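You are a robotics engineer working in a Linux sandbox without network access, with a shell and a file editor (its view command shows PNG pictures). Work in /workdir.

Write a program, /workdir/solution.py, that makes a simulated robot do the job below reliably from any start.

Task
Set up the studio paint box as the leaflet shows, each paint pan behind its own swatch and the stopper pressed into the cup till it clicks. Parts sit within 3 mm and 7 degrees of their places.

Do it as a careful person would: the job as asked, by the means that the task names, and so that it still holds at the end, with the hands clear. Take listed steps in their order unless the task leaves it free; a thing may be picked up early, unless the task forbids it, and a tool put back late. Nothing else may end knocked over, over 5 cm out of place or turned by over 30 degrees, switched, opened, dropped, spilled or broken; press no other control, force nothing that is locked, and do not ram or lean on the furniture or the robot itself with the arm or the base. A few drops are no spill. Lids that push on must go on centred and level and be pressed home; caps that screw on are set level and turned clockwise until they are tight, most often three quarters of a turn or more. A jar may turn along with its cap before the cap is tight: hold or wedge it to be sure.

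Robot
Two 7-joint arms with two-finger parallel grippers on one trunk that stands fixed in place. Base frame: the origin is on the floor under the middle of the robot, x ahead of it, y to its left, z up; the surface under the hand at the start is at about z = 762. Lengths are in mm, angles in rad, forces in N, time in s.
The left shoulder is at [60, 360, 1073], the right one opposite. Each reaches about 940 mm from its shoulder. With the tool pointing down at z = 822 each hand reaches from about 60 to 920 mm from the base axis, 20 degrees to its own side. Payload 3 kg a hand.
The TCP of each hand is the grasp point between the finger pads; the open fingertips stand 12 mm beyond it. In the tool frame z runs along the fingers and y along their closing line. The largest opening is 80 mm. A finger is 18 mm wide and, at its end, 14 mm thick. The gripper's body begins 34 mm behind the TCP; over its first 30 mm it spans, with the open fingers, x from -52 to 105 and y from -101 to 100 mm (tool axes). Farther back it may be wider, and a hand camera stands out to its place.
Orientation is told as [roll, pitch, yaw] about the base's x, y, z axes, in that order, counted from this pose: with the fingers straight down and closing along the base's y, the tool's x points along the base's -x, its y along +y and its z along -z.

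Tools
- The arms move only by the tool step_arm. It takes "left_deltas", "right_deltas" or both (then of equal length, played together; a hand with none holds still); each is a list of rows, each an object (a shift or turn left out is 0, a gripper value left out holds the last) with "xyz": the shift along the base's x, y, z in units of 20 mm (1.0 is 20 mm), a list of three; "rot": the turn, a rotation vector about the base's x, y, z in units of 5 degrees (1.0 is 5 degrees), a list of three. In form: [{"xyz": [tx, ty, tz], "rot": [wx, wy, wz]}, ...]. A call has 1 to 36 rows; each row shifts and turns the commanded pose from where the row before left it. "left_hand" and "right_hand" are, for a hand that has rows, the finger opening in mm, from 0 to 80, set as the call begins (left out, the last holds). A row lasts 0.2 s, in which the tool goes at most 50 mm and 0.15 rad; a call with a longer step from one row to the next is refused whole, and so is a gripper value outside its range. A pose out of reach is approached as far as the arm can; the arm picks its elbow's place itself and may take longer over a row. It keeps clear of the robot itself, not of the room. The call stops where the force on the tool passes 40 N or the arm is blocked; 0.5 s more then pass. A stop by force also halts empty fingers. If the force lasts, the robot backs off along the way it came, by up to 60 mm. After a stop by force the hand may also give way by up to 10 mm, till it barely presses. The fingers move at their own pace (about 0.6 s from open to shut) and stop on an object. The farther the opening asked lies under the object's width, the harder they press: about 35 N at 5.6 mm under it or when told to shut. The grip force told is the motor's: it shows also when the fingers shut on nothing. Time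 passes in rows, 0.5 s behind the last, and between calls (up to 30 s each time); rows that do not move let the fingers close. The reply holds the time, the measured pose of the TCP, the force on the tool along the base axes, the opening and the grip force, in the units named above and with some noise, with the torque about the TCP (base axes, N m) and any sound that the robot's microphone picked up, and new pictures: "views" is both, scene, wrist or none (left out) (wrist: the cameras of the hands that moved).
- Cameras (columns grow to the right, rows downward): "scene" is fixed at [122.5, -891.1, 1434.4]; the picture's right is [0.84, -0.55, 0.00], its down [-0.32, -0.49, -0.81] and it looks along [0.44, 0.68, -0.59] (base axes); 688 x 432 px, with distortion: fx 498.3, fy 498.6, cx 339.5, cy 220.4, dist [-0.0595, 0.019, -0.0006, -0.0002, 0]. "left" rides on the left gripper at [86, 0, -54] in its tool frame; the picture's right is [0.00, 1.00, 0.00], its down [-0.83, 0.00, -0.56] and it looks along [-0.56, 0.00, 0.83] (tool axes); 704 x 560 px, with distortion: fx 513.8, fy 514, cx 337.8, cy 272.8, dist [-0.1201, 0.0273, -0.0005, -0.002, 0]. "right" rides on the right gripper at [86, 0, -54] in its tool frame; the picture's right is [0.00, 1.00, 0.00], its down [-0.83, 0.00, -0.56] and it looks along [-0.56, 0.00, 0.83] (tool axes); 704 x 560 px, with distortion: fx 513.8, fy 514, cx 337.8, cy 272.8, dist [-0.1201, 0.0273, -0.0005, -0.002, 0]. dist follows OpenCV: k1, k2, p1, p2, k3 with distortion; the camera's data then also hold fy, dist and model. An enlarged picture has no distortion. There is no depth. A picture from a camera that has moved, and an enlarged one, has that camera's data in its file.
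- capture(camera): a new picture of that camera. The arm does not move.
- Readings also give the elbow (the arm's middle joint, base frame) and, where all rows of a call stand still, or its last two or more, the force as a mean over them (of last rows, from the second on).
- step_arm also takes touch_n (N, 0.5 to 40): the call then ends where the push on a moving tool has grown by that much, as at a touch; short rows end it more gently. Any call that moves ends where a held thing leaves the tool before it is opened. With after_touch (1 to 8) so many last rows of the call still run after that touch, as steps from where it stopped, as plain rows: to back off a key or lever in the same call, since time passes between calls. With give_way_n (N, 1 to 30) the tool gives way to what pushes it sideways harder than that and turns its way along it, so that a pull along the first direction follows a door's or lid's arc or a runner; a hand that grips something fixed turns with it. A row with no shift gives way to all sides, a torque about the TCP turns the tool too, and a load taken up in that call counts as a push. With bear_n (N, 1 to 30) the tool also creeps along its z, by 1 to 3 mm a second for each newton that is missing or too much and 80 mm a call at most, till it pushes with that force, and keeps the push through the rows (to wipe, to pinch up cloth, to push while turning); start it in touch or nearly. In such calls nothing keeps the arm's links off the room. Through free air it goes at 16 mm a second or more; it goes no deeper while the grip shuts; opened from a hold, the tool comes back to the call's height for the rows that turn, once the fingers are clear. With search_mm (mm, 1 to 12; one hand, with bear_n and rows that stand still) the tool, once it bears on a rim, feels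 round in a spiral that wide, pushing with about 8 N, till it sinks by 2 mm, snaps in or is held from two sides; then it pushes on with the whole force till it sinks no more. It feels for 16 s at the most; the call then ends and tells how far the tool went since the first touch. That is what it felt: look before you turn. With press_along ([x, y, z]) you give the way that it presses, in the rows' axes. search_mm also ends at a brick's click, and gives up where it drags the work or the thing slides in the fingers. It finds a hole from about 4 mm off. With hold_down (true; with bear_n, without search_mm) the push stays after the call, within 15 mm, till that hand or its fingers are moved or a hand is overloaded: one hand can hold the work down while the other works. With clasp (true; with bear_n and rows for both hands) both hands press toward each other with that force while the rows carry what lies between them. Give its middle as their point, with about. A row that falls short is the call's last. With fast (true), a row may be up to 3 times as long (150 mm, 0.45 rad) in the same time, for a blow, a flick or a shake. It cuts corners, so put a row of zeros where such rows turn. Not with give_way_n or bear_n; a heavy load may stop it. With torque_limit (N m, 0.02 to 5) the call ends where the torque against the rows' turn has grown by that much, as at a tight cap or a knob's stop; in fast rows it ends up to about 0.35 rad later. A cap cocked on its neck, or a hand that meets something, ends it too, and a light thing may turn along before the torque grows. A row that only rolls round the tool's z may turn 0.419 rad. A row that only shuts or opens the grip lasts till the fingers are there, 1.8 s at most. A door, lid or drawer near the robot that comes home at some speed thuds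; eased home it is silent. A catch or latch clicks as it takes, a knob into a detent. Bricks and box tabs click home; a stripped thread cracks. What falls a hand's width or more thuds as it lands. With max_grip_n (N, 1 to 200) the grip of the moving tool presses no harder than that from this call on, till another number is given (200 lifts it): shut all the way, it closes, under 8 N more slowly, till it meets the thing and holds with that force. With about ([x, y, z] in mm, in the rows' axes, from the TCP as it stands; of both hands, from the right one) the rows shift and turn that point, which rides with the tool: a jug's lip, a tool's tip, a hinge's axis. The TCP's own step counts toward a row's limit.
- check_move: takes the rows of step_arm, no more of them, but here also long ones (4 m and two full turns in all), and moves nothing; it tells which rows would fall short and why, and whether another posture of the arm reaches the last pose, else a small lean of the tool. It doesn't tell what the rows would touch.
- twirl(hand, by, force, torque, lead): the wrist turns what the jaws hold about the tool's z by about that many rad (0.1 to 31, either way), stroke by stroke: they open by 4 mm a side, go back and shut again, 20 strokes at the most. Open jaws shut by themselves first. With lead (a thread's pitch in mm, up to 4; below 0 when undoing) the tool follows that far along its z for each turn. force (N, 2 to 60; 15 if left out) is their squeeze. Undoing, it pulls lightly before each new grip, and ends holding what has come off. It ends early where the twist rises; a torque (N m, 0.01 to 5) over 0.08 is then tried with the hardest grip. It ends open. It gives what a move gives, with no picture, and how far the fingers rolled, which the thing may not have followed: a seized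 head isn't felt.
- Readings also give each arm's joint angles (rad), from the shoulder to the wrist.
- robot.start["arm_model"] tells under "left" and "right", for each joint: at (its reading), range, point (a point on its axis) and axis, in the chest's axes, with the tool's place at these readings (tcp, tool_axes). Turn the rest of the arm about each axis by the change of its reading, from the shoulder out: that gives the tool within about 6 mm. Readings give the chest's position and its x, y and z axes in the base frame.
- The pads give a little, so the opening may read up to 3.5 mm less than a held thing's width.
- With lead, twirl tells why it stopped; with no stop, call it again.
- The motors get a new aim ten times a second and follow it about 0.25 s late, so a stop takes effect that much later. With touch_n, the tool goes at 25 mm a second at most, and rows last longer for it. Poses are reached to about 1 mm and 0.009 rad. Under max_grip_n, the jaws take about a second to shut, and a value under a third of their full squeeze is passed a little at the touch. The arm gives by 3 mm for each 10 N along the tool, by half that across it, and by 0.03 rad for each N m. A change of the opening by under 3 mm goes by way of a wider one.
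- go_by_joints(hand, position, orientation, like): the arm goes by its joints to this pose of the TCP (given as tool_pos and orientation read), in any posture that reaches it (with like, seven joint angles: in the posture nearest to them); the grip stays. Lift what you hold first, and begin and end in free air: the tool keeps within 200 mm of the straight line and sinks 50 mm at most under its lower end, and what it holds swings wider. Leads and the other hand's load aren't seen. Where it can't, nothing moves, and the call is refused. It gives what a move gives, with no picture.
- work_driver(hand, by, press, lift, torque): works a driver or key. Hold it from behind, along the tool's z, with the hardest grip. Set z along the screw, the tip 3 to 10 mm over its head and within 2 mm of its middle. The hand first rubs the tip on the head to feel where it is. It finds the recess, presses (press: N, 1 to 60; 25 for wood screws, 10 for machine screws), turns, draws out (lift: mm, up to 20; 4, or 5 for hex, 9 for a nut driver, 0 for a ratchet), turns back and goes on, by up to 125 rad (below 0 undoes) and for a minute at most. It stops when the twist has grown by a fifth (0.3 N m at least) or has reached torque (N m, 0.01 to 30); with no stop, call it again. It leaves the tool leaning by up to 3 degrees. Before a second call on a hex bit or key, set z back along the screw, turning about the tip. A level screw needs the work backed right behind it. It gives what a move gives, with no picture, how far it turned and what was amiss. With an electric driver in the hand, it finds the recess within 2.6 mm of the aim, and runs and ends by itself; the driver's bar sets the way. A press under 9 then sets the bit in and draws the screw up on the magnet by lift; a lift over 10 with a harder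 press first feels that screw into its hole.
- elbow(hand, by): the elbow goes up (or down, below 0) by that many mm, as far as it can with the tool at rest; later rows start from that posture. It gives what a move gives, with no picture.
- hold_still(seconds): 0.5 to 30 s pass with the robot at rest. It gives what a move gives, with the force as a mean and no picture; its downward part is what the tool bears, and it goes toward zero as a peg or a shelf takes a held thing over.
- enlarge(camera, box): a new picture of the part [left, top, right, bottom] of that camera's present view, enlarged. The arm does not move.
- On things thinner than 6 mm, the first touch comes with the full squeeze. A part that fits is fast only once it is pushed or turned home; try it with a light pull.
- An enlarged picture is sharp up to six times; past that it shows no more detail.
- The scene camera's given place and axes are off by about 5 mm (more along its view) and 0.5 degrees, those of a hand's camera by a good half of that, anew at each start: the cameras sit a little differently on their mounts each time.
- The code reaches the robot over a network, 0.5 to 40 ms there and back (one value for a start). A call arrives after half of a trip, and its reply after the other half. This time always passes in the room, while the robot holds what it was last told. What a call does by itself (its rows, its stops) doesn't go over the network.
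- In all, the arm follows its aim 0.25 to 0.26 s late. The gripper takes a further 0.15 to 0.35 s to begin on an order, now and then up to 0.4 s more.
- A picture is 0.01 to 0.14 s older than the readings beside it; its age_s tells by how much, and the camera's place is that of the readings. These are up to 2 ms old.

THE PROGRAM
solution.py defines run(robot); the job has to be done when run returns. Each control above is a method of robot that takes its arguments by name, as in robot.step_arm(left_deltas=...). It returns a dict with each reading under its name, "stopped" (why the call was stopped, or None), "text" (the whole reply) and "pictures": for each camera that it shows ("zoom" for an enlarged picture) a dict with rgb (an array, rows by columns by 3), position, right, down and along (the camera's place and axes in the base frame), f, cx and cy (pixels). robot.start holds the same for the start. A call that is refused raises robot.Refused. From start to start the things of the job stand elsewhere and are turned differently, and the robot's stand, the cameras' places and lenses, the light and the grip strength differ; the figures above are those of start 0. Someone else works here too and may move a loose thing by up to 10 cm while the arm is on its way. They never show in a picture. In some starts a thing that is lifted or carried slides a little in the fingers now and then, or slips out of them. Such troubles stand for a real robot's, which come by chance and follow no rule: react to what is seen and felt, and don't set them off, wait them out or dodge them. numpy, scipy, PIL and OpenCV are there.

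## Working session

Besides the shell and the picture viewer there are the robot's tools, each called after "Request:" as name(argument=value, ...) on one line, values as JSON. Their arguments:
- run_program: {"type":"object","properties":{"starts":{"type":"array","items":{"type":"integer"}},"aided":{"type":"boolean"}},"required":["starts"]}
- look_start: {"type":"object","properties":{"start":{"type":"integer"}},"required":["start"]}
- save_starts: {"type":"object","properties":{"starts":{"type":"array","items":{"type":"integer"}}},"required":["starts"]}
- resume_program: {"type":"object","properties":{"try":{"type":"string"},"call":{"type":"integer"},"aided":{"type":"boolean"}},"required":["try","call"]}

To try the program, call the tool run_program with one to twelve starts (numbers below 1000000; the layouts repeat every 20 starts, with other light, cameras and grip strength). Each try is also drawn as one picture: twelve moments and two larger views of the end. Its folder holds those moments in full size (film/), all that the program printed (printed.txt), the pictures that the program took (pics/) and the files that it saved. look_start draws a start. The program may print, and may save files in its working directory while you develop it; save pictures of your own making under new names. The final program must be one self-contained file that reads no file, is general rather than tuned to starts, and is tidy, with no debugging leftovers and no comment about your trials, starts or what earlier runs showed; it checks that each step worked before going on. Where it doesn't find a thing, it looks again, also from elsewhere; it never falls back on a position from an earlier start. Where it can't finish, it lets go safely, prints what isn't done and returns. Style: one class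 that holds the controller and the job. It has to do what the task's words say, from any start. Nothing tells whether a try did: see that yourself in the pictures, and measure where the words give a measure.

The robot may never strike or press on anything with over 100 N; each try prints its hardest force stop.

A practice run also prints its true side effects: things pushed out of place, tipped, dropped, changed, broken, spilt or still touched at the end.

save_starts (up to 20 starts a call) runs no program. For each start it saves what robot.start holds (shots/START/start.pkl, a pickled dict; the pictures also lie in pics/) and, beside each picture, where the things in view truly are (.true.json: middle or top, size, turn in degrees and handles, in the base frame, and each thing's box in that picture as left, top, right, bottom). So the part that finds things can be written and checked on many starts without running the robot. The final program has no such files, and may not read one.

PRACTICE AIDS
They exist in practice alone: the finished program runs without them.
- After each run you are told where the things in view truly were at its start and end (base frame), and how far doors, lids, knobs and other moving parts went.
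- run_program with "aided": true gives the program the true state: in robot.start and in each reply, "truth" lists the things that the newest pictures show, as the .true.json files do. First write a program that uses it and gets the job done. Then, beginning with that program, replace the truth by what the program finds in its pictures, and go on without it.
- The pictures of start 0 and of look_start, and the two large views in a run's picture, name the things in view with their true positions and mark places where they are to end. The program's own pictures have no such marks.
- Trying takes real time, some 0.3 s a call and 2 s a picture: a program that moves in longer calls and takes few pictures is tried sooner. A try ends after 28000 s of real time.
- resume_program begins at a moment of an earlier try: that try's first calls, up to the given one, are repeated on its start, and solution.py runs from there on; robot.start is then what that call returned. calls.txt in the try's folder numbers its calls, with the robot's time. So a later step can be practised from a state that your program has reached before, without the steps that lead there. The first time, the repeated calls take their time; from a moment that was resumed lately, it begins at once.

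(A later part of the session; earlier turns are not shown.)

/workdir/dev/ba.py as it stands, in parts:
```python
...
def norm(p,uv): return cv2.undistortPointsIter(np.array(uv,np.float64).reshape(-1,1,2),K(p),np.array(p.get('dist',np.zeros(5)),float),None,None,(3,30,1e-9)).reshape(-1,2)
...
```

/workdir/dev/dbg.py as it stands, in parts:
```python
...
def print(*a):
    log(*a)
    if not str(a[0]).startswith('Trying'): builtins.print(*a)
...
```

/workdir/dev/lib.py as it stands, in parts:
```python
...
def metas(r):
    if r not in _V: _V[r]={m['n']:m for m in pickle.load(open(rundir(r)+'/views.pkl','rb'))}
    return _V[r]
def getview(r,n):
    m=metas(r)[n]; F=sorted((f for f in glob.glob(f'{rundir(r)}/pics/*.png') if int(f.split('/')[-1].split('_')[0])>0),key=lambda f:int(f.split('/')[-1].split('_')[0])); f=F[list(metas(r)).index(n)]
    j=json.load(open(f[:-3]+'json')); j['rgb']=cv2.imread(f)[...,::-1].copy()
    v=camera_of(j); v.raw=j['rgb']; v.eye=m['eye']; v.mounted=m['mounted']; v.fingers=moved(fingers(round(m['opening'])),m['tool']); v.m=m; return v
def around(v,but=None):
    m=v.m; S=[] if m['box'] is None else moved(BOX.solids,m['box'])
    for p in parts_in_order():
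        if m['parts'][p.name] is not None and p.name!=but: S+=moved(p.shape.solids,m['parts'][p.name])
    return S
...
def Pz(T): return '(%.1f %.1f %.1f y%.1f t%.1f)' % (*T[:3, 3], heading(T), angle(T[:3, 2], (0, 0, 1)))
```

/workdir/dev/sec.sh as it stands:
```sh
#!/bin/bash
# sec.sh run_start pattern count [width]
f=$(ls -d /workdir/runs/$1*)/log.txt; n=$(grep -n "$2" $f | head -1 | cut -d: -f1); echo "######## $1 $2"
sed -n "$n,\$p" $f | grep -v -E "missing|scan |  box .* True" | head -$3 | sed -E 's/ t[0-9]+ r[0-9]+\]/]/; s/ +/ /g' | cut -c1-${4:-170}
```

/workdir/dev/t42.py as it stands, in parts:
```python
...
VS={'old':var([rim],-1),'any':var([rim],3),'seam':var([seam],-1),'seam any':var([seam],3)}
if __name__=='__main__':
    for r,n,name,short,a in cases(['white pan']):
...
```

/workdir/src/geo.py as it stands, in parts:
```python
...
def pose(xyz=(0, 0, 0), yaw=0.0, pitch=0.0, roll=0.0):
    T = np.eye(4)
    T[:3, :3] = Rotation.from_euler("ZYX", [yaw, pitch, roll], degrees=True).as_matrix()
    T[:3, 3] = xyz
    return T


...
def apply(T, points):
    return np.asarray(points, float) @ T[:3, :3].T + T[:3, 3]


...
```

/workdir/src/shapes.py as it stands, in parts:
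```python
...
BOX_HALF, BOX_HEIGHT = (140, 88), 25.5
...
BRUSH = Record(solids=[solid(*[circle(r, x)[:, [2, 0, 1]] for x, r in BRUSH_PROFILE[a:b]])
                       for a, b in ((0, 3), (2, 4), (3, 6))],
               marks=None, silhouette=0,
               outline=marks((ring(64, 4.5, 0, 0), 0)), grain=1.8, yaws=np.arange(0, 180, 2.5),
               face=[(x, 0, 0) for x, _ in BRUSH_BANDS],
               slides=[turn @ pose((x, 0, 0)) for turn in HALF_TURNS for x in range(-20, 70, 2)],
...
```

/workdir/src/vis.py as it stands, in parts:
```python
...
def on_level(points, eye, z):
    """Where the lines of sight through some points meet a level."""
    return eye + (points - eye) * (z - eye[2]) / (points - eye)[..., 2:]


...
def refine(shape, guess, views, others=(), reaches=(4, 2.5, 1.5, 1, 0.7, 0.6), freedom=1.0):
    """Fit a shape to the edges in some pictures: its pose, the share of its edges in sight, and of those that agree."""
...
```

View /workdir/dev/out/a.png

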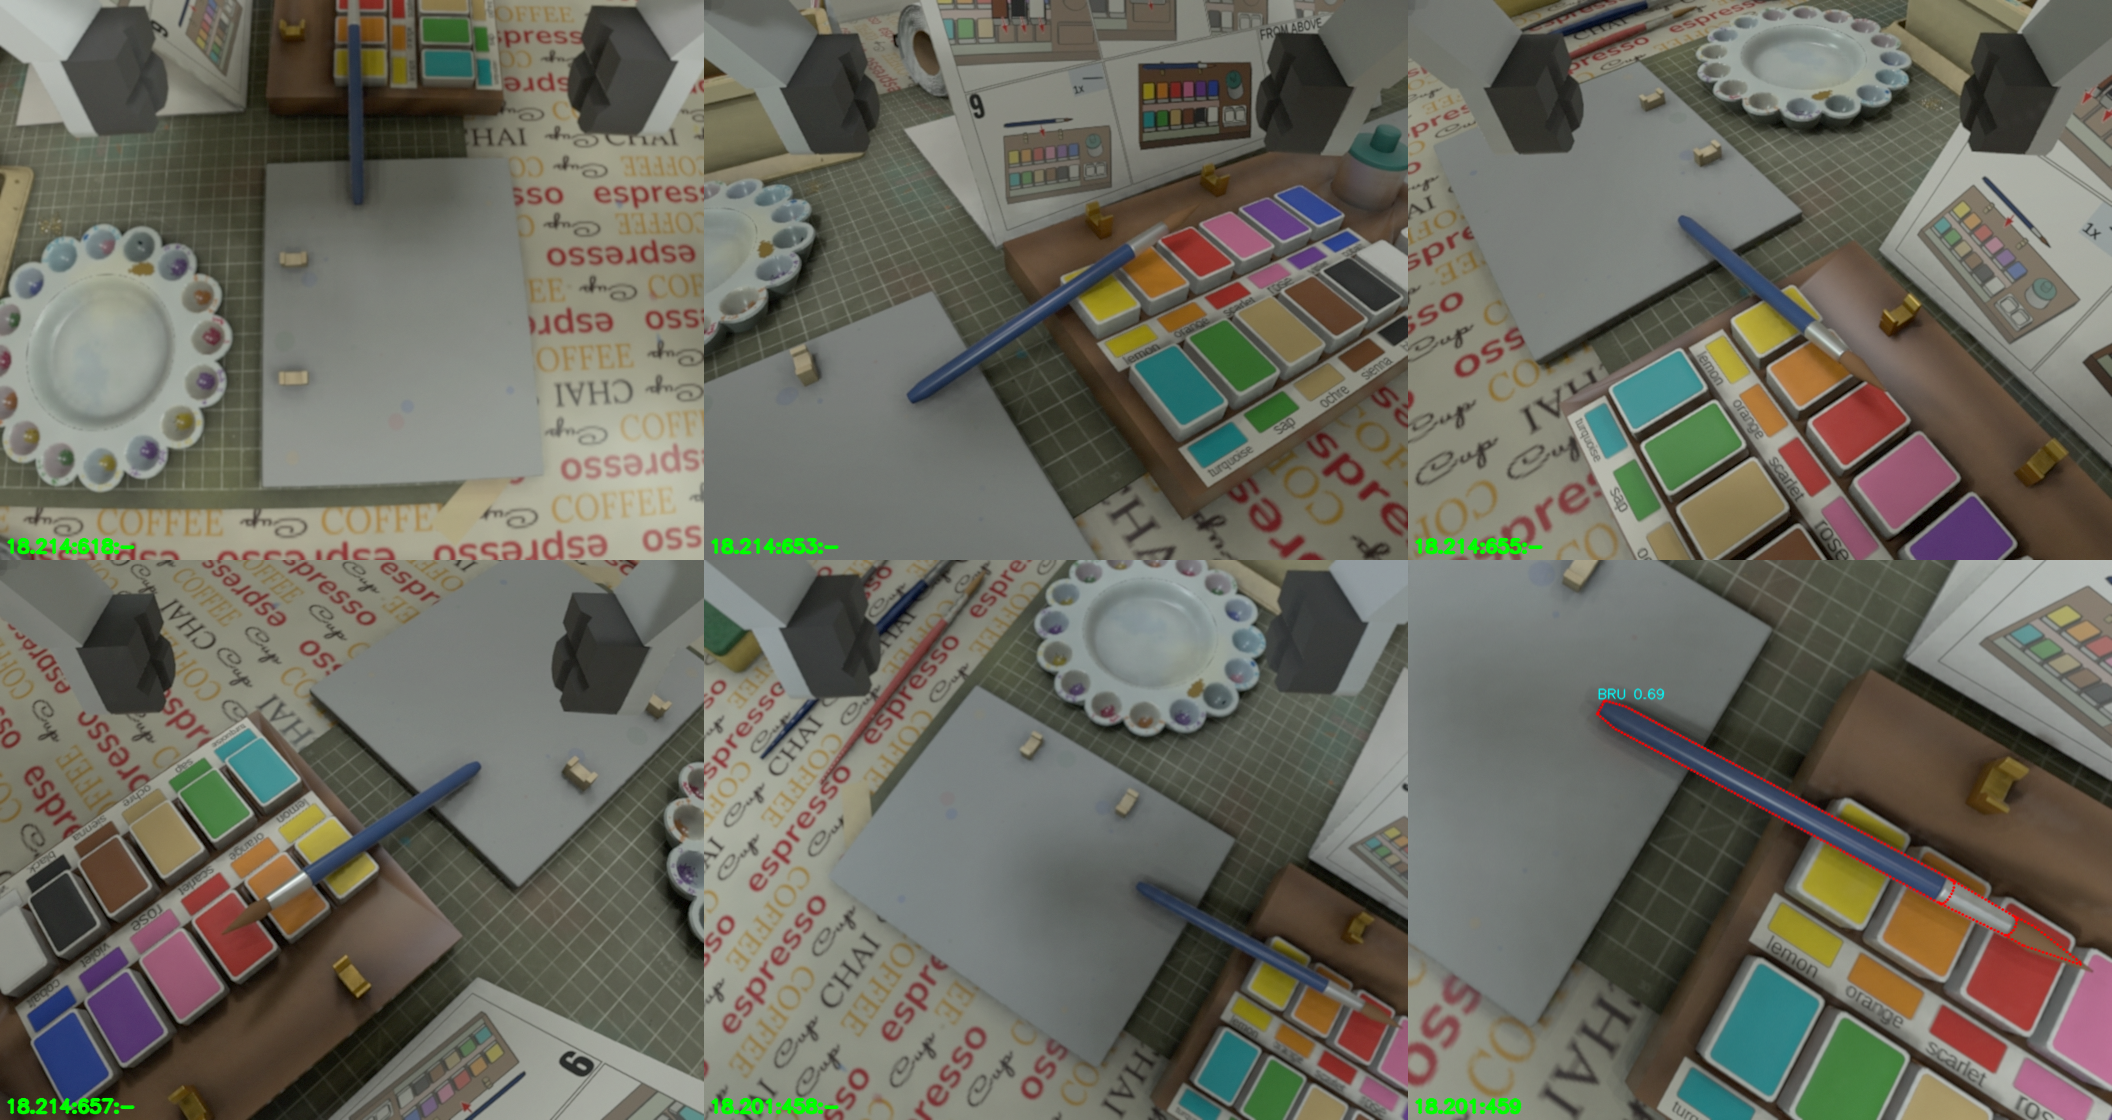

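```bash
cd /workdir/dev; cat ../src/geo.py | sed -n 1,75p; nproc; cat > t_stray.py <<'E'
from lib import *
from multiprocessing import Pool
import os
def cases():
    for d in sorted(glob.glob('/workdir/runs/018_start*')):
        r='18.'+d.split('start')[1]
        for n,m in metas(r).items():
            if 'strayed' in m: yield r,n
def one(c):
    r,n=c; K=list(metas(r)); i=K.index(n); views=[getview(r,k) for k in K[i-2:i+1]]; prev=metas(r)[K[i-3]]
    g,old,tr=views[-1].m['strayed']; others=around(views[-1],'brush'); table=views[-1].m['box'][2,3]-BOX_HEIGHT
    eye=prev['eye'][:3,3]; t=time.time()
    ends=apply(g,[(-88,0,0),(88,0,0)]); G=[g]
    for levels in product(table+np.arange(6,70,12),repeat=2):
        butt,tip=on_level(ends,eye,np.c_[list(levels)]); x,y,z=tip-butt
        if abs(norm(tip-butt)-176)<12 and abs(z)<65:
            G.append(pose((butt+tip)/2,np.degrees(np.arctan2(y,x)),-np.degrees(np.arctan2(z,np.hypot(x,y)))))
    F=[refine(BRUSH,T,views,others,(8,5,3,1.5,1,.6)) for T in G]; f=max(F,key=lambda f:f.score)
    return '%s:%d n%d %.0fs guess %s old %s new %s s%.2f good%d truth %s'%(r,n,len(G),time.time()-t,Pz(g),old is not None and Pz(old),Pz(f.pose),f.score,sum(h.score>f.score-.03 for h in F),tr and (tr['centre'],tr.get('tilt')))
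if __name__=='__main__':
    C=list(cases())
    with Pool(min(8,os.cpu_count())) as p:
        for s in p.imap(one,C): print(s,flush=True)
E
OMP_NUM_THREADS=1 timeout 560 python t_stray.py
```

```text
"""Sets up the studio paint box: twelve pans, the dish, the cup, its stopper and the brush.

Things are found by fitting their edges to the hand cameras' pictures. Each part is measured before
it is picked and again in the fingers, lowered by touch, and looked at once more after it is let go.
A part that has been moved or has slipped is searched for, and set upright if it has fallen over.
"""
from functools import lru_cache
from itertools import product
from types import SimpleNamespace as Record

import cv2
import numpy as np
from numpy.linalg import inv, norm
from scipy import fft
from scipy.ndimage import gaussian_filter, uniform_filter
from scipy.spatial import ConvexHull
from scipy.spatial.transform import Rotation


# ---------------------------------------------------------------- geometry
# Poses are 4 x 4 matrices. Lengths are in mm; yaw, pitch and roll are in degrees.

def pose(xyz=(0, 0, 0), yaw=0.0, pitch=0.0, roll=0.0):
    T = np.eye(4)
    T[:3, :3] = Rotation.from_euler("ZYX", [yaw, pitch, roll], degrees=True).as_matrix()
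    T[:3, 3] = xyz
    return T


def nudge(x):
    """The pose of a shift x[:3] with a rotation vector x[3:6]."""
    T = pose(x[:3])
    T[:3, :3] = cv2.Rodrigues(np.asarray(x[3:6], float))[0]
    return T


def gap(A, B):
    """Shift and rotation vector, along the base's axes, that lead from pose A to pose B."""
    return np.r_[B[:3, 3] - A[:3, 3], Rotation.from_matrix(B[:3, :3] @ A[:3, :3].T).as_rotvec()]


def advanced(T, x):
    """T after a shift and a turn about its own origin, both along the base's axes."""
    T = T.copy()
    T[:3, :3] = nudge(x)[:3, :3] @ T[:3, :3]
    T[:3, 3] += x[:3]
    return T


def raised(T, by):
    return pose((0, 0, by)) @ T


def backed(tool, by):
    return tool @ pose((0, 0, -by))


def apply(T, points):
    return np.asarray(points, float) @ T[:3, :3].T + T[:3, 3]


def heading(T):
    return np.degrees(np.arctan2(T[1, 0], T[0, 0]))


def angle(a, b):
    return np.degrees(np.arccos(np.clip(np.dot(a, b) / norm(a) / norm(b), -1, 1)))


def tilt(T):
    return angle(T[:3, 2], (0, 0, 1))


def distance(A, B):
    return norm(A[:3, 3] - B[:3, 3])
2
18.200:411 n23 4s guess (619.2 60.8 772.8 y-89.9 t0.0) old (619.7 60.2 774.0 y-89.8 t0.1) new (619.7 60.2 773.9 y-89.8 t0.1) s0.86 good8 truth ([619.0, 60.0, 775.0], 90)
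18.200:437 n8 3s guess (586.2 -141.2 798.6 y-86.5 t1.0) old (586.2 -141.3 798.4 y-86.4 t0.9) new (586.2 -141.3 798.4 y-86.5 t0.1) s0.93 good6 truth ([586.0, -142.0, 799.0], 90)
18.200:458 n28 9s guess (493.3 -148.1 795.3 y-86.9 t0.0) old (494.4 -148.6 788.6 y-86.7 t0.1) new (494.4 -148.6 788.6 y-86.7 t0.1) s0.77 good2 truth ([495.0, -149.0, 789.0], 90)
18.200:474 n28 7s guess (497.0 -127.9 787.6 y-87.3 t0.0) old (496.8 -128.6 788.8 y-87.3 t0.1) new (496.8 -128.6 788.8 y-87.3 t0.1) s0.75 good5 truth ([497.0, -129.0, 789.0], 90)
18.200:490 n25 9s guess (500.0 -102.2 787.9 y-88.0 t0.0) old (499.7 -102.5 788.8 y-87.9 t0.0) new (499.7 -102.5 788.8 y-87.9 t0.0) s0.77 good5 truth ([500.0, -103.0, 789.0], 90)
18.200:516 n13 4s guess (586.0 -140.1 800.7 y-86.7 t1.0) old (586.0 -138.9 798.5 y-86.7 t0.9) new (586.0 -138.9 798.5 y-86.7 t0.0) s0.91 good6 truth ([586.0, -139.0, 799.0], 90)
18.200:536 n25 7s guess (561.4 -49.9 788.4 y-87.8 t0.0) old (561.1 -50.5 790.1 y-87.8 t0.3) new (561.1 -50.5 790.2 y-87.8 t0.3) s0.79 good10 truth ([561.0, -51.0, 791.0], 90)
18.200:562 n10 3s guess (587.0 -140.0 797.8 y-86.5 t1.2) old (586.9 -140.4 798.5 y-86.5 t1.2) new (586.9 -140.4 798.5 y-86.5 t0.0) s0.91 good4 truth ([587.0, -141.0, 799.0], 90)
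18.200:580 n23 7s guess (607.2 19.0 772.9 y-84.7 t0.0) old (607.0 18.3 773.6 y-84.7 t0.1) new (607.0 18.3 773.7 y-84.7 t0.2) s0.76 good9 truth ([607.0, 18.0, 775.0], 90)
18.200:607 n8 2s guess (586.6 -141.7 798.2 y-87.1 t1.5) old (586.5 -142.0 798.4 y-87.1 t1.5) new (586.5 -142.0 798.4 y-87.1 t0.0) s0.95 good6 truth ([587.0, -142.0, 799.0], 90)
18.200:626 n30 7s guess (559.4 -156.4 789.5 y-86.7 t0.0) old (559.2 -156.8 790.2 y-86.8 t0.0) new (559.2 -156.8 790.2 y-86.8 t0.0) s0.83 good5 truth ([560.0, -157.0, 791.0], 90)
18.200:642 n28 8s guess (561.9 -136.3 788.5 y-87.2 t0.0) old (561.1 -136.7 790.0 y-87.2 t0.0) new (561.1 -136.7 790.0 y-87.2 t0.1) s0.69 good5 truth ([562.0, -137.0, 790.0], 90)
18.200:658 n26 7s guess (563.0 -113.9 788.7 y-87.6 t0.0) old (562.6 -114.6 790.2 y-87.6 t0.0) new (592.4 -106.7 739.6 y-89.8 t0.3) s0.75 good1 truth ([563.0, -115.0, 791.0], 90)
18.200:685 n3 1s guess (587.4 -141.2 799.1 y-86.6 t1.3) old (586.9 -143.5 798.5 y-86.7 t1.3) new (586.9 -143.5 798.5 y-86.7 t1.3) s0.88 good1 truth ([587.0, -144.0, 799.0], 90)
18.200:703 n29 6s guess (498.8 -148.0 787.5 y-90.8 t0.0) old (498.2 -148.8 789.0 y-90.9 t0.1) new (498.2 -148.8 789.0 y-90.9 t0.1) s0.70 good5 truth ([498.0, -149.0, 789.0], 90)
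18.200:718 n25 9s guess (500.8 -128.5 788.1 y-91.3 t0.0) old (500.8 -128.9 788.8 y-91.3 t0.0) new (500.8 -128.9 788.8 y-91.3 t0.0) s0.83 good5 truth ([501.0, -129.0, 789.0], 90)
18.200:734 n24 8s guess (503.0 -107.3 787.9 y-91.8 t0.0) old (502.7 -107.7 788.6 y-91.9 t0.1) new (502.7 -107.7 788.6 y-91.9 t0.1) s0.86 good4 truth ([503.0, -108.0, 789.0], 90)
18.200:757 n13 4s guess (586.1 -140.4 799.9 y-86.8 t1.1) old (585.9 -139.3 798.8 y-86.7 t1.1) new (585.9 -139.3 798.8 y-86.7 t0.0) s0.93 good5 truth ([586.0, -139.0, 799.0], 90)
18.200:778 n26 9s guess (530.4 -114.9 797.6 y-87.4 t0.0) old (530.2 -115.6 798.2 y-87.4 t0.0) new (530.2 -115.6 798.2 y-87.4 t0.3) s0.88 good6 truth ([530.0, -116.0, 799.0], 90)
18.201:395 n28 7s guess (689.4 -205.3 796.5 y-89.5 t0.0) old (688.8 -205.4 798.3 y-89.6 t0.3) new (688.8 -205.4 798.3 y-89.6 t0.6) s0.94 good16 truth ([688.0, -206.0, 799.0], 90)
18.201:438 n26 8s guess (689.6 -204.8 797.6 y-89.1 t0.0) old (689.5 -204.9 798.1 y-89.2 t0.2) new (689.4 -204.9 798.2 y-89.1 t0.1) s0.97 good3 truth ([689.0, -205.0, 798.0], 90)
18.203:434 n29 10s guess (613.5 -163.4 788.5 y-89.7 t0.0) old (613.3 -163.8 789.1 y-89.6 t0.1) new (613.3 -163.8 789.1 y-89.6 t0.1) s0.79 good4 truth ([613.0, -164.0, 789.0], 90)
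18.203:449 n28 7s guess (615.6 -131.9 788.4 y-89.7 t0.0) old (615.9 -132.6 788.0 y-89.2 t0.7) new (615.9 -132.6 788.0 y-89.2 t0.7) s0.76 good5 truth ([615.0, -132.0, 789.0], 90)
18.203:465 n28 7s guess (617.6 -109.5 788.2 y-89.7 t0.0) old (617.2 -110.0 789.2 y-89.7 t0.0) new (617.8 -110.1 788.2 y-89.4 t0.7) s0.79 good5 truth ([617.0, -110.0, 789.0], 90)
18.203:489 n14 4s guess (704.7 -149.5 798.1 y-89.6 t1.1) old (704.6 -150.4 798.7 y-89.7 t1.1) new (704.6 -150.4 798.7 y-89.7 t0.0) s0.96 good6 truth ([704.0, -150.0, 799.0], 90)
18.203:508 n31 7s guess (678.1 -157.0 789.9 y-89.2 t0.0) old (678.1 -157.5 790.4 y-89.2 t0.1) new (678.1 -157.5 790.4 y-89.2 t0.2) s0.84 good5 truth ([678.0, -157.0, 791.0], 90)
18.203:524 n26 7s guess (679.7 -124.6 789.6 y-89.7 t0.0) old (679.4 -125.1 790.2 y-89.7 t0.1) new (679.2 -125.0 790.4 y-89.5 t0.3) s0.82 good5 truth ([679.0, -125.0, 790.0], 90)
18.203:553 n2 0s guess (704.4 -148.3 799.8 y-89.9 t4.5) old (704.5 -150.9 798.7 y-89.7 t4.5) new (704.5 -150.9 798.7 y-89.7 t4.5) s0.97 good1 truth ([704.0, -151.0, 799.0], 90)
18.203:572 n22 6s guess (698.5 -8.5 769.4 y-88.4 t0.0) old (694.5 -9.5 785.1 y-90.5 t8.1) new (694.5 -9.5 785.1 y-90.5 t8.1) s0.88 good10 truth ([694.0, -9.0, 785.0], 82)
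18.203:595 n8 2s guess (704.4 -149.0 798.3 y-89.7 t1.0) old (704.1 -149.6 799.0 y-89.7 t1.0) new (704.1 -149.5 799.0 y-89.7 t0.0) s0.95 good5 truth ([704.0, -149.0, 799.0], 90)
18.203:614 n23 6s guess (688.1 -30.8 770.2 y-88.1 t0.0) old (683.6 -31.2 787.4 y-90.8 t9.7) new (683.6 -31.2 787.4 y-90.8 t9.8) s0.92 good8 truth ([683.0, -31.0, 788.0], 80)
18.203:638 n8 2s guess (704.4 -146.9 798.3 y-89.6 t1.1) old (704.0 -147.4 798.8 y-89.6 t1.1) new (704.0 -147.4 798.8 y-89.6 t0.0) s0.95 good5 truth ([704.0, -147.0, 799.0], 90)
18.203:657 n31 7s guess (612.3 -157.1 789.4 y-89.9 t0.9) old (612.1 -157.8 789.0 y-89.6 t0.1) new (612.1 -157.8 788.9 y-89.6 t0.1) s0.78 good4 truth ([612.0, -157.0, 789.0], 90)
18.203:673 n29 6s guess (612.9 -136.0 788.2 y-89.8 t0.0) old (612.8 -136.6 788.9 y-89.8 t0.1) new (612.8 -136.6 788.9 y-89.8 t0.1) s0.80 good2 truth ([612.0, -136.0, 789.0], 90)
18.203:691 n27 8s guess (614.2 -105.7 788.0 y-90.2 t0.0) old (614.0 -106.2 788.4 y-89.8 t0.6) new (614.0 -106.2 788.3 y-89.7 t0.7) s0.74 good5 truth ([613.0, -106.0, 789.0], 90)
18.203:718 n14 3s guess (704.1 -148.1 797.8 y-89.6 t1.4) old (703.8 -148.9 798.7 y-89.6 t1.4) new (703.8 -148.9 798.7 y-89.6 t0.0) s0.96 good7 truth ([703.0, -149.0, 799.0], 90)
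18.203:737 n20 4s guess (712.9 24.2 769.0 y-87.2 t0.0) old (707.2 22.2 782.4 y-89.8 t6.2) new (707.2 22.2 782.4 y-89.8 t6.3) s0.88 good12 truth ([707.0, 22.0, 783.0], 84)
18.203:764 n8 3s guess (704.0 -147.4 798.0 y-89.7 t1.2) old (704.0 -147.7 798.8 y-89.8 t1.2) new (704.0 -147.7 798.8 y-89.8 t0.0) s0.95 good5 truth ([704.0, -148.0, 799.0], 90)
18.203:782 n18 4s guess (716.0 24.0 768.2 y-87.6 t0.0) old (709.6 21.0 782.7 y-90.3 t6.2) new (709.6 21.0 782.7 y-90.4 t6.3) s0.89 good11 truth ([709.0, 21.0, 783.0], 84)
18.205:528 n26 6s guess (760.5 -128.1 799.0 y-90.7 t0.0) old (759.9 -128.4 799.8 y-90.8 t0.0) new (759.9 -128.4 799.8 y-90.8 t0.0) s0.97 good9 truth ([759.0, -129.0, 800.0], 90)
18.205:551 n12 3s guess (821.6 -145.0 798.1 y-91.3 t4.1) old (821.8 -145.4 798.9 y-91.3 t4.1) new (821.8 -145.5 798.9 y-91.3 t0.1) s0.98 good8 truth ([821.0, -146.0, 798.0], 90)
18.205:570 n27 7s guess (793.2 -152.5 790.1 y-90.7 t0.0) old (792.4 -153.2 791.0 y-90.8 t0.2) new (792.4 -153.2 791.0 y-90.8 t0.3) s0.92 good9 truth ([792.0, -153.0, 791.0], 90)
18.205:587 n24 6s guess (796.9 -125.9 789.6 y-90.8 t0.0) old (796.2 -126.5 790.9 y-90.9 t0.0) new (796.2 -126.5 790.9 y-90.8 t0.2) s0.85 good6 truth ([796.0, -127.0, 790.0], 90)
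18.205:602 n24 6s guess (800.6 -99.4 789.4 y-91.2 t0.1) old (799.9 -99.5 790.9 y-91.1 t0.0) new (799.9 -99.5 790.9 y-91.1 t0.0) s0.91 good7 truth ([799.0, -100.0, 790.0], 90)
18.205:626 n13 3s guess (821.9 -146.7 798.1 y-90.8 t8.4) old (821.8 -146.6 799.0 y-90.9 t8.4) new (821.8 -146.6 799.0 y-90.9 t0.0) s0.97 good6 truth ([821.0, -147.0, 798.0], 90)
18.205:645 n25 6s guess (775.1 -84.6 798.5 y-90.4 t0.0) old (774.2 -85.0 799.8 y-90.5 t0.0) new (774.2 -85.0 799.8 y-90.5 t0.3) s0.96 good11 truth ([774.0, -85.0, 800.0], 90)
18.205:667 n10 2s guess (822.2 -145.4 798.7 y-90.8 t4.2) old (822.3 -145.3 798.5 y-90.8 t4.2) new (822.3 -145.3 798.5 y-90.8 t0.0) s0.98 good8 truth ([822.0, -146.0, 798.0], 90)
18.205:686 n26 6s guess (761.9 -145.6 799.0 y-90.6 t0.0) old (761.4 -145.9 799.7 y-90.6 t0.0) new (761.4 -145.9 799.7 y-90.6 t0.0) s0.96 good9 truth ([761.0, -146.0, 799.0], 90)
18.205:713 n11 3s guess (821.3 -146.8 798.1 y-91.1 t3.9) old (821.2 -147.2 798.6 y-91.2 t3.9) new (821.2 -147.2 798.6 y-91.2 t0.1) s0.98 good9 truth ([821.0, -147.0, 798.0], 90)
18.205:731 n31 7s guess (737.7 -161.0 789.7 y-90.8 t0.0) old (736.9 -161.7 791.0 y-90.7 t0.1) new (736.9 -161.7 791.0 y-90.7 t0.1) s0.86 good5 truth ([737.0, -162.0, 791.0], 90)
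18.205:749 n29 6s guess (739.6 -149.8 789.6 y-91.0 t0.0) old (738.8 -150.4 790.6 y-91.0 t0.1) new (738.8 -150.4 790.6 y-91.0 t0.1) s0.80 good4 truth ([738.0, -150.0, 790.0], 90)
18.205:765 n28 6s guess (742.6 -130.5 789.9 y-91.3 t0.0) old (742.3 -130.8 790.4 y-91.4 t0.0) new (742.3 -130.8 790.4 y-91.4 t0.0) s0.90 good6 truth ([742.0, -131.0, 790.0], 90)
18.205:781 n23 5s guess (747.7 -96.9 789.5 y-91.3 t0.0) old (747.0 -97.2 790.5 y-91.4 t0.0) new (747.0 -97.2 790.5 y-91.4 t0.6) s0.93 good9 truth ([746.0, -97.0, 790.0], 90)
18.205:830 n2 0s guess (610.3 -230.8 760.7 y-91.0 t0.4) old (610.4 -235.6 764.9 y-91.0 t0.1) new (610.4 -235.6 764.9 y-91.0 t0.1) s0.87 good2 truth ([610.0, -236.0, 764.0], 90)
18.205:853 n10 2s guess (822.3 -145.6 798.7 y-90.9 t4.0) old (822.3 -145.6 798.6 y-90.9 t4.0) new (822.3 -145.6 798.6 y-90.9 t0.0) s0.98 good8 truth ([822.0, -146.0, 798.0], 90)
18.205:906 n29 7s guess (808.4 -44.1 779.4 y-71.7 t1.4) old (798.9 -44.0 790.2 y-79.9 t11.6) new (798.9 -44.0 790.2 y-79.9 t11.6) s0.92 good14 truth ([798.0, -44.0, 790.0], 79)
18.205:932 n11 3s guess (821.2 -146.2 798.5 y-91.0 t4.1) old (821.5 -146.2 798.8 y-91.0 t4.1) new (821.5 -146.2 798.8 y-91.0 t0.0) s0.98 good8 truth ([821.0, -146.0, 798.0], 90)
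18.205:952 n25 6s guess (776.6 -121.2 798.9 y-90.9 t0.0) old (775.9 -121.2 800.0 y-91.0 t0.1) new (775.9 -121.2 800.0 y-91.0 t0.3) s0.97 good10 truth ([775.0, -122.0, 800.0], 90)
18.206:411 n28 6s guess (590.0 -75.9 797.7 y-90.0 t0.0) old (589.6 -76.3 799.4 y-90.1 t0.0) new (589.6 -76.4 799.4 y-90.1 t0.1) s0.89 good9 truth ([590.0, -77.0, 799.0], 90)
18.206:438 n7 2s guess (639.1 -148.5 798.2 y-89.5 t12.1) old (639.1 -149.0 798.6 y-89.4 t12.1) new (639.1 -149.0 798.6 y-89.4 t12.1) s0.95 good6 truth ([639.0, -149.0, 799.0], 90)
18.206:457 n31 7s guess (614.3 -154.7 789.1 y-89.3 t0.0) old (613.7 -154.6 790.6 y-89.2 t0.1) new (613.7 -154.6 790.6 y-89.2 t0.1) s0.84 good8 truth ([614.0, -155.0, 791.0], 90)
18.206:472 n25 6s guess (618.6 -123.6 789.2 y-89.7 t0.0) old (617.9 -123.8 790.3 y-89.8 t0.0) new (617.9 -123.8 790.3 y-89.8 t0.1) s0.87 good8 truth ([618.0, -124.0, 790.0], 90)
18.206:505 n28 6s guess (640.0 -150.9 796.7 y-90.2 t0.0) old (639.3 -151.1 798.4 y-90.3 t0.2) new (639.3 -151.1 798.5 y-90.3 t0.2) s0.97 good17 truth ([639.0, -151.0, 799.0], 90)
18.206:532 n10 4s guess (639.2 -149.0 797.2 y-89.4 t11.7) old (639.2 -149.6 798.0 y-89.4 t11.7) new (639.2 -149.6 798.0 y-89.4 t11.7) s0.97 good8 truth ([639.0, -150.0, 798.0], 90)
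18.206:553 n28 7s guess (577.8 -123.7 798.6 y-89.7 t0.0) old (577.5 -124.1 799.5 y-89.7 t0.1) new (577.5 -124.1 799.5 y-89.7 t0.1) s0.91 good8 truth ([578.0, -124.0, 799.0], 90)
18.206:579 n10 2s guess (639.0 -149.4 797.6 y-89.2 t12.1) old (638.9 -150.1 798.4 y-89.1 t12.1) new (639.0 -150.2 798.3 y-89.1 t0.0) s0.95 good8 truth ([639.0, -150.0, 799.0], 90)
18.206:599 n28 7s guess (583.4 -99.8 797.7 y-90.1 t0.0) old (583.0 -100.0 799.7 y-90.2 t0.2) new (583.0 -100.0 799.7 y-90.2 t0.2) s0.91 good10 truth ([583.0, -100.0, 800.0], 90)
18.206:625 n10 2s guess (639.2 -147.7 797.8 y-89.4 t12.1) old (639.1 -148.3 798.5 y-89.4 t12.1) new (639.1 -148.3 798.5 y-89.4 t0.3) s0.96 good7 truth ([639.0, -149.0, 799.0], 90)
18.206:646 n30 7s guess (562.3 -153.8 789.7 y-89.7 t0.0) old (562.1 -154.2 790.3 y-89.9 t0.1) new (562.1 -154.2 790.3 y-89.9 t0.1) s0.90 good4 truth ([562.0, -154.0, 791.0], 90)
18.206:662 n29 6s guess (563.2 -133.9 789.2 y-89.4 t0.0) old (563.0 -134.5 790.2 y-89.6 t0.0) new (563.0 -134.5 790.2 y-89.6 t0.0) s0.89 good3 truth ([563.0, -135.0, 790.0], 90)
18.206:678 n30 6s guess (563.5 -131.4 789.4 y-89.4 t0.0) old (563.5 -131.5 790.0 y-89.6 t0.0) new (563.5 -131.5 790.0 y-89.6 t0.0) s0.91 good4 truth ([563.0, -132.0, 790.0], 90)
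18.206:694 n29 7s guess (563.7 -123.4 789.6 y-89.5 t0.0) old (563.2 -123.8 790.2 y-89.6 t0.0) new (569.0 -123.9 780.2 y-91.8 t0.1) s1.00 good1 truth ([563.0, -124.0, 790.0], 90)
18.206:724 n3 1s guess (638.4 -148.2 799.2 y-89.7 t4.3) old (638.2 -150.0 798.3 y-89.7 t4.3) new (638.2 -150.0 798.3 y-89.7 t4.3) s0.97 good1 truth ([638.0, -150.0, 799.0], 90)
18.206:743 n27 6s guess (581.5 -120.8 798.1 y-89.2 t0.0) old (580.9 -121.3 799.2 y-89.4 t0.1) new (580.9 -121.3 799.2 y-89.4 t0.4) s0.89 good8 truth ([581.0, -121.0, 800.0], 90)
18.206:767 n7 2s guess (638.7 -148.8 798.4 y-89.6 t12.3) old (638.9 -148.6 798.3 y-89.4 t12.3) new (639.0 -148.6 798.2 y-89.5 t0.2) s0.96 good6 truth ([639.0, -149.0, 799.0], 90)
18.206:785 n28 6s guess (588.8 -149.5 798.2 y-89.9 t0.0) old (588.5 -150.3 799.4 y-90.0 t0.0) new (588.5 -150.3 799.4 y-90.0 t0.1) s0.90 good7 truth ([588.0, -150.0, 799.0], 90)
18.208:438 n23 5s guess (700.1 -100.6 795.7 y-85.2 t2.3) old (698.3 -96.7 796.8 y-91.0 t15.8) new (698.3 -96.8 796.8 y-91.0 t15.7) s0.93 good4 truth ([698.0, -97.0, 797.0], 74)
18.208:461 n10 2s guess (735.1 -196.0 798.1 y-91.4 t16.0) old (734.9 -195.9 799.0 y-91.5 t16.0) new (734.9 -195.9 799.0 y-91.5 t0.3) s0.97 good6 truth ([735.0, -196.0, 799.0], 90)
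18.208:479 n31 7s guess (652.7 -209.0 790.0 y-91.3 t0.0) old (652.3 -209.5 791.0 y-91.3 t0.0) new (652.3 -209.5 791.0 y-91.3 t0.0) s0.81 good5 truth ([652.0, -209.0, 791.0], 90)
18.208:494 n28 6s guess (656.3 -186.6 790.2 y-91.4 t0.0) old (655.6 -187.3 790.6 y-91.4 t0.0) new (655.6 -187.3 790.6 y-91.4 t0.0) s0.93 good5 truth ([656.0, -187.0, 790.0], 90)
18.208:510 n29 6s guess (658.7 -173.4 790.1 y-92.0 t0.0) old (658.2 -174.2 790.7 y-92.0 t0.0) new (658.2 -174.2 790.7 y-92.0 t0.0) s0.94 good4 truth ([658.0, -174.0, 790.0], 90)
18.208:526 n26 6s guess (661.6 -149.3 790.2 y-91.7 t0.0) old (661.3 -149.9 790.4 y-91.7 t0.1) new (661.3 -149.9 790.4 y-91.7 t0.1) s0.92 good7 truth ([661.0, -150.0, 790.0], 90)
18.208:580 n2 0s guess (523.1 -227.3 761.3 y-91.6 t0.3) old (522.7 -230.7 764.8 y-91.6 t0.2) new (522.7 -230.7 764.8 y-91.6 t0.0) s0.88 good2 truth ([523.0, -231.0, 764.0], 90)
18.208:605 n10 3s guess (735.8 -197.1 798.1 y-91.6 t11.6) old (735.4 -197.1 798.9 y-91.6 t11.6) new (735.4 -197.1 798.9 y-91.6 t0.2) s0.97 good5 truth ([735.0, -197.0, 799.0], 90)
18.208:630 n23 5s guess (686.9 -120.9 798.8 y-91.1 t0.0) old (685.8 -121.3 799.6 y-91.1 t0.0) new (685.8 -121.3 799.6 y-91.1 t0.1) s0.93 good6 truth ([686.0, -121.0, 799.0], 90)
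18.208:652 n7 2s guess (735.5 -198.5 798.5 y-91.7 t12.0) old (735.6 -198.2 798.9 y-91.6 t12.0) new (735.7 -198.2 798.9 y-91.6 t0.3) s0.97 good6 truth ([735.0, -198.0, 798.0], 90)
18.208:671 n28 6s guess (671.9 -178.8 799.1 y-91.6 t0.0) old (671.4 -179.5 799.7 y-91.6 t0.1) new (671.4 -179.5 799.7 y-91.6 t0.2) s0.92 good10 truth ([671.0, -179.0, 799.0], 90)
18.208:694 n11 2s guess (735.5 -197.3 798.0 y-91.4 t11.7) old (735.2 -197.2 799.1 y-91.4 t11.7) new (735.3 -197.2 799.0 y-91.4 t0.1) s0.96 good8 truth ([735.0, -197.0, 799.0], 90)
18.208:713 n31 7s guess (709.2 -208.0 789.9 y-91.8 t0.0) old (708.3 -208.5 791.0 y-91.8 t0.0) new (708.3 -208.5 791.0 y-91.8 t0.1) s0.76 good5 truth ([708.0, -208.0, 791.0], 90)
18.208:728 n31 6s guess (709.0 -208.4 789.8 y-91.8 t0.0) old (708.2 -208.6 790.8 y-91.8 t0.0) new (708.2 -208.6 790.8 y-91.8 t0.0) s0.77 good5 truth ([708.0, -209.0, 790.0], 90)
18.208:743 n29 6s guess (710.9 -186.0 789.8 y-92.2 t0.0) old (710.2 -186.7 790.9 y-92.1 t0.0) new (710.2 -186.7 790.9 y-92.1 t0.0) s0.76 good5 truth ([710.0, -187.0, 790.0], 90)
18.208:759 n27 6s guess (716.1 -157.9 789.8 y-92.3 t0.0) old (715.7 -158.3 790.8 y-92.3 t0.0) new (715.7 -158.3 790.8 y-92.3 t0.1) s0.94 good9 truth ([716.0, -158.0, 790.0], 90)
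18.208:784 n14 3s guess (735.7 -194.7 797.7 y-92.1 t11.9) old (735.2 -195.6 799.0 y-92.2 t11.9) new (735.2 -195.6 799.0 y-92.2 t0.0) s0.98 good7 truth ([735.0, -196.0, 799.0], 90)
18.208:809 n10 2s guess (735.8 -198.6 798.2 y-91.7 t12.1) old (735.5 -198.4 798.8 y-91.7 t12.1) new (735.6 -198.4 798.8 y-91.7 t0.1) s0.98 good7 truth ([736.0, -199.0, 799.0], 90)
18.208:829 n28 6s guess (736.4 -196.6 797.4 y-91.6 t0.0) old (735.6 -196.9 798.7 y-91.6 t0.1) new (735.6 -196.9 798.7 y-91.6 t0.8) s0.97 good15 truth ([736.0, -197.0, 799.0], 90)
18.208:854 n8 2s guess (736.1 -198.6 798.2 y-91.5 t11.7) old (736.0 -198.4 798.7 y-91.5 t11.7) new (736.0 -198.4 798.6 y-91.5 t0.3) s0.97 good7 truth ([736.0, -199.0, 798.0], 90)
18.208:874 n27 6s guess (680.4 -161.5 798.8 y-90.4 t0.0) old (679.8 -162.1 799.9 y-90.5 t0.1) new (679.7 -162.1 799.9 y-90.5 t0.1) s0.90 good8 truth ([680.0, -162.0, 800.0], 90)
18.214:485 n21 4s guess (755.4 -47.1 774.2 y-84.0 t0.0) old False new (746.7 -45.7 792.6 y-90.3 t13.2) s0.86 good6 truth ([747.0, -46.0, 793.0], 77)
18.214:494 n23 5s guess (753.8 -48.0 775.0 y-85.0 t0.0) old (747.5 -46.5 791.8 y-89.6 t12.1) new (746.8 -45.7 792.8 y-90.3 t13.2) s0.86 good8 truth ([747.0, -46.0, 793.0], 77)
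18.214:517 n10 2s guess (785.0 -165.4 798.0 y-92.1 t11.9) old (784.2 -165.3 798.2 y-92.1 t11.9) new (784.3 -165.3 798.2 y-92.1 t0.3) s0.96 good7 truth ([784.0, -166.0, 798.0], 90)
18.214:536 n30 7s guess (702.6 -179.6 789.8 y-92.0 t0.0) old (702.7 -180.3 790.4 y-92.0 t0.0) new (702.7 -180.3 790.4 y-92.0 t0.0) s0.82 good4 truth ([703.0, -181.0, 791.0], 90)
18.214:552 n25 5s guess (708.6 -147.3 789.8 y-92.5 t0.0) old (708.8 -147.9 789.9 y-92.5 t0.0) new (708.8 -147.9 789.9 y-92.5 t0.0) s0.93 good4 truth ([709.0, -148.0, 790.0], 90)
18.214:567 n25 6s guess (710.5 -119.5 790.2 y-92.2 t0.0) old (710.2 -120.2 790.4 y-92.2 t0.0) new (710.2 -120.2 790.4 y-92.2 t0.0) s0.89 good3 truth ([710.0, -120.0, 790.0], 90)
18.214:589 n12 3s guess (785.6 -164.2 798.6 y-92.1 t12.0) old (784.7 -163.7 798.4 y-92.1 t12.0) new (784.8 -163.7 798.4 y-92.1 t0.1) s0.97 good5 truth ([785.0, -164.0, 798.0], 90)
18.214:657 n22 5s guess (743.3 -72.6 793.3 y-81.2 t0.0) old False new (739.7 -66.9 797.6 y-90.2 t16.4) s0.85 good5 truth ([740.0, -67.0, 798.0], 74)
18.214:711 n22 6s guess (743.4 -72.6 793.1 y-81.2 t0.0) old False new (739.6 -66.9 797.7 y-90.2 t16.3) s0.85 good5 truth ([740.0, -67.0, 798.0], 74)
18.214:766 n22 5s guess (743.4 -72.7 793.5 y-81.2 t0.0) old False new (739.9 -66.7 797.4 y-90.3 t16.4) s0.89 good5 truth ([740.0, -67.0, 798.0], 74)
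18.214:820 n22 5s guess (743.3 -72.8 793.5 y-81.2 t0.0) old False new (739.8 -66.7 797.2 y-90.2 t16.4) s0.91 good5 truth ([740.0, -67.0, 798.0], 74)
18.214:875 n22 5s guess (743.3 -72.5 793.4 y-81.1 t0.0) old False new (739.6 -66.8 797.8 y-90.2 t16.4) s0.81 good5 truth ([740.0, -67.0, 798.0], 74)
18.214:916 n29 6s guess (751.2 -69.9 782.0 y-80.1 t2.1) old False new (740.0 -66.9 797.1 y-90.2 t16.4) s0.89 good4 truth ([740.0, -67.0, 798.0], 74)
18.214:958 n31 7s guess (748.5 -72.1 785.9 y-78.8 t0.0) old False new (739.8 -66.8 797.6 y-90.3 t16.4) s0.88 good5 truth ([740.0, -67.0, 798.0], 74)
18.214:1000 n29 6s guess (751.6 -69.6 781.6 y-80.3 t2.4) old False new (739.8 -66.9 797.6 y-90.3 t16.4) s0.88 good4 truth ([740.0, -67.0, 798.0], 74)
18.217:420 n20 4s guess (698.5 21.6 770.2 y-89.0 t0.0) old (695.8 20.2 781.9 y-90.5 t5.3) new (695.8 20.2 781.9 y-90.5 t5.3) s0.80 good11 truth ([695.0, 20.0, 782.0], 85)
18.217:447 n8 2s guess (696.7 -156.8 798.9 y-90.7 t0.9) old (696.8 -157.2 799.1 y-90.7 t0.9) new (696.8 -157.2 799.1 y-90.7 t0.9) s0.95 good5 truth ([696.0, -157.0, 799.0], 90)
18.217:469 n31 7s guess (606.4 -176.6 788.8 y-90.1 t0.0) old (606.4 -176.8 789.4 y-90.2 t0.0) new (606.4 -176.8 789.4 y-90.2 t0.1) s0.81 good5 truth ([606.0, -177.0, 789.0], 90)
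18.217:484 n28 7s guess (609.1 -151.3 788.5 y-90.4 t0.0) old (608.6 -151.5 789.4 y-90.5 t0.1) new (608.6 -151.5 789.4 y-90.5 t0.1) s0.88 good5 truth ([608.0, -151.0, 789.0], 90)
18.217:499 n28 7s guess (610.5 -128.8 788.4 y-90.7 t0.0) old (610.0 -129.0 789.5 y-90.7 t0.1) new (610.0 -128.9 789.5 y-90.7 t0.1) s0.85 good3 truth ([610.0, -129.0, 789.0], 90)
18.217:525 n2 0s guess (697.4 -159.3 799.6 y-90.7 t8.3) old (697.8 -160.6 799.3 y-90.8 t8.3) new (697.8 -160.6 799.3 y-90.8 t0.0) s0.95 good2 truth ([698.0, -161.0, 799.0], 90)
18.217:603 n17 4s guess (683.1 -54.2 795.9 y-87.5 t4.1) old (684.2 -56.0 790.4 y-89.6 t11.7) new (684.2 -56.0 790.4 y-89.6 t11.7) s0.91 good9 truth ([684.0, -56.0, 791.0], 78)
18.217:629 n8 2s guess (698.3 -156.2 799.1 y-90.6 t1.0) old (698.2 -156.7 799.3 y-90.6 t1.0) new (698.2 -156.7 799.3 y-90.6 t0.1) s0.95 good5 truth ([698.0, -157.0, 799.0], 90)
18.217:649 n18 3s guess (713.5 51.0 773.4 y-90.4 t0.0) old (713.0 50.6 774.5 y-90.5 t0.1) new (713.0 50.6 774.5 y-90.5 t0.2) s0.79 good8 truth ([713.0, 50.0, 775.0], 90)
18.217:664 n20 4s guess (713.6 50.8 773.3 y-90.4 t0.0) old (713.0 50.5 774.7 y-90.5 t0.1) new (713.0 50.5 774.7 y-90.5 t0.1) s0.83 good8 truth ([713.0, 51.0, 775.0], 90)
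18.217:679 n23 5s guess (713.7 50.1 773.3 y-90.4 t0.0) old (712.8 50.1 774.4 y-90.3 t0.1) new (712.9 50.2 774.5 y-90.3 t0.1) s0.88 good8 truth ([713.0, 50.0, 775.0], 90)
18.217:705 n7 2s guess (697.9 -158.0 798.9 y-91.0 t1.0) old (697.9 -158.5 799.3 y-91.1 t0.9) new (697.9 -158.5 799.3 y-91.0 t0.0) s0.95 good6 truth ([698.0, -158.0, 799.0], 90)
18.217:726 n24 6s guess (669.9 -159.8 789.1 y-91.1 t0.0) old (670.1 -160.4 790.8 y-91.1 t0.0) new (670.1 -160.4 790.9 y-91.0 t0.1) s0.90 good4 truth ([670.0, -160.0, 791.0], 90)
18.217:742 n26 7s guess (672.5 -130.7 789.8 y-91.1 t0.0) old (672.1 -130.8 790.6 y-91.1 t0.0) new (672.1 -130.8 790.6 y-91.1 t0.0) s0.87 good4 truth ([672.0, -131.0, 790.0], 90)
18.217:776 n28 6s guess (698.0 -159.9 797.8 y-90.8 t0.0) old (697.8 -160.0 799.3 y-90.9 t0.2) new (697.8 -160.0 799.3 y-90.9 t0.2) s0.94 good11 truth ([697.0, -160.0, 799.0], 90)
18.217:800 n8 2s guess (698.6 -157.4 798.8 y-90.9 t0.8) old (698.7 -158.2 799.2 y-91.0 t0.7) new (698.7 -158.2 799.2 y-91.0 t0.0) s0.95 good6 truth ([698.0, -158.0, 799.0], 90)
18.217:820 n18 3s guess (714.1 54.7 773.5 y-90.5 t0.0) old (713.6 54.7 774.7 y-90.5 t0.2) new (713.6 54.7 774.7 y-90.5 t0.2) s0.82 good8 truth ([713.0, 54.0, 775.0], 90)
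18.217:834 n20 4s guess (714.1 55.2 773.5 y-90.5 t0.0) old (713.6 54.6 774.9 y-90.6 t0.2) new (713.6 54.6 774.9 y-90.6 t0.2) s0.81 good8 truth ([713.0, 55.0, 775.0], 90)
18.217:852 n19 4s guess (713.2 53.8 773.1 y-90.5 t0.0) old (713.5 54.2 774.2 y-90.4 t0.0) new (713.4 54.2 774.1 y-90.4 t0.1) s0.87 good7 truth ([713.0, 54.0, 775.0], 90)
18.217:877 n7 2s guess (699.6 -156.9 799.1 y-91.1 t1.3) old (699.6 -157.4 799.4 y-91.2 t1.3) new (699.6 -157.4 799.4 y-91.2 t0.1) s0.95 good6 truth ([699.0, -157.0, 799.0], 90)
18.217:896 n19 4s guess (704.7 30.7 773.4 y-90.0 t0.0) old (704.4 30.3 774.8 y-90.0 t0.0) new (704.4 30.3 774.8 y-90.0 t0.1) s0.84 good8 truth ([704.0, 30.0, 774.0], 90)
```

```bash
cd /workdir; cat dev/ed.py; cat dev/build.sh; cat runs/018_start205/printed.txt | tail -20; sed -n 473,477p runs/018_start205/calls.txt | cut -c1-400; bash dev/sec.sh 018_start205 "^.470 " 8 200; ls dev/e5*.py
```

```text
V='/workdir/src/vis.py';S='/workdir/src/shapes.py';J='/workdir/src/job.py';G='/workdir/src/geo.py';D='/workdir/dev/dbg.py'
def sub(f,a,b):
    s=open(f).read(); assert s.count(a)==1,(f,s.count(a),a); open(f,'w').write(s.replace(a,b))
def between(f,a,b,new):
    s=open(f).read(); assert s.count(a)==1,(f,s.count(a),a); i=s.index(a); j=s.index(b,i+len(a)) if b else len(s); open(f,'w').write(s[:i]+new+s[j:])
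#!/bin/bash
cd /workdir; cat src/geo.py src/vis.py src/shapes.py src/job.py > solution.py
if [ "$1" != final ]; then cat dev/dbg.py >> solution.py; echo "STOP = '$1'" >> solution.py; [ -n "$2" ] && cat $2 >> solution.py; fi
python3 -c "import solution"
drop 0 recovered
drop 1 recovered
drop 2 recovered
drop 3 recovered
drop 4 recovered
drop 5 recovered
drop 6 recovered
The paint box is set up.
473 738.0 s step_arm
474 738.7 s step_arm
475 740.9 s step_arm
476 741.6 s step_arm
477 743.2 s step_arm
######## 018_start205 ^.470 
[470] see BRUSH brush (562.8 -31.1 764.2 y-90.8 t0.0) s0.99/0.99 v0.84 [0.1 0.5 0.5] [(0.08, 'brush')]
[470] plan brush right w9 open 21/21 cost 6.7 pick (563.0 -17.1 772.2 y89.2 t0.0) put (821.8 -132.9 809.5 y88.9 t4.1) 0.1s
[475] step: stopped in row 8 (right hand): the force on the tool passed its limit (563.5 -16.8 773.0 y89.3 t0.2) [0.0, 0.1, 0.4] 21.6
[477] shut 7.9 (563.2 -17.0 774.0 y89.3 t0.2) 1.0 0.0 right [0.33, 0.68, 0.26, 1.95, -0.32, 0.55, -0.74]
[483] in fingers fit (822.5 -146.5 812.0 y-91.3 t4.0) s0.99 v0.55 n1 moved [ 0.1 -0.8 -0.4] slid [0.5 0.1 1. ] [ 0.1 1. -0. ] w 7.9
[488] settle 5 [0.2 0.8 0.6] [ 0.1 -0. 0.1]
[489] lowered brush short 0.3 [-0.1 0.2] False [0.7, 0.7, 4.3]
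[492] see BRUSH brush (821.9 -146.1 797.7 y-91.1 t3.9) s0.96/0.97 v0.66 [ 0.1 0.6 -0.5] [(0.25, 'brush')]
dev/e50.py
dev/e51.py
dev/e52.py
```

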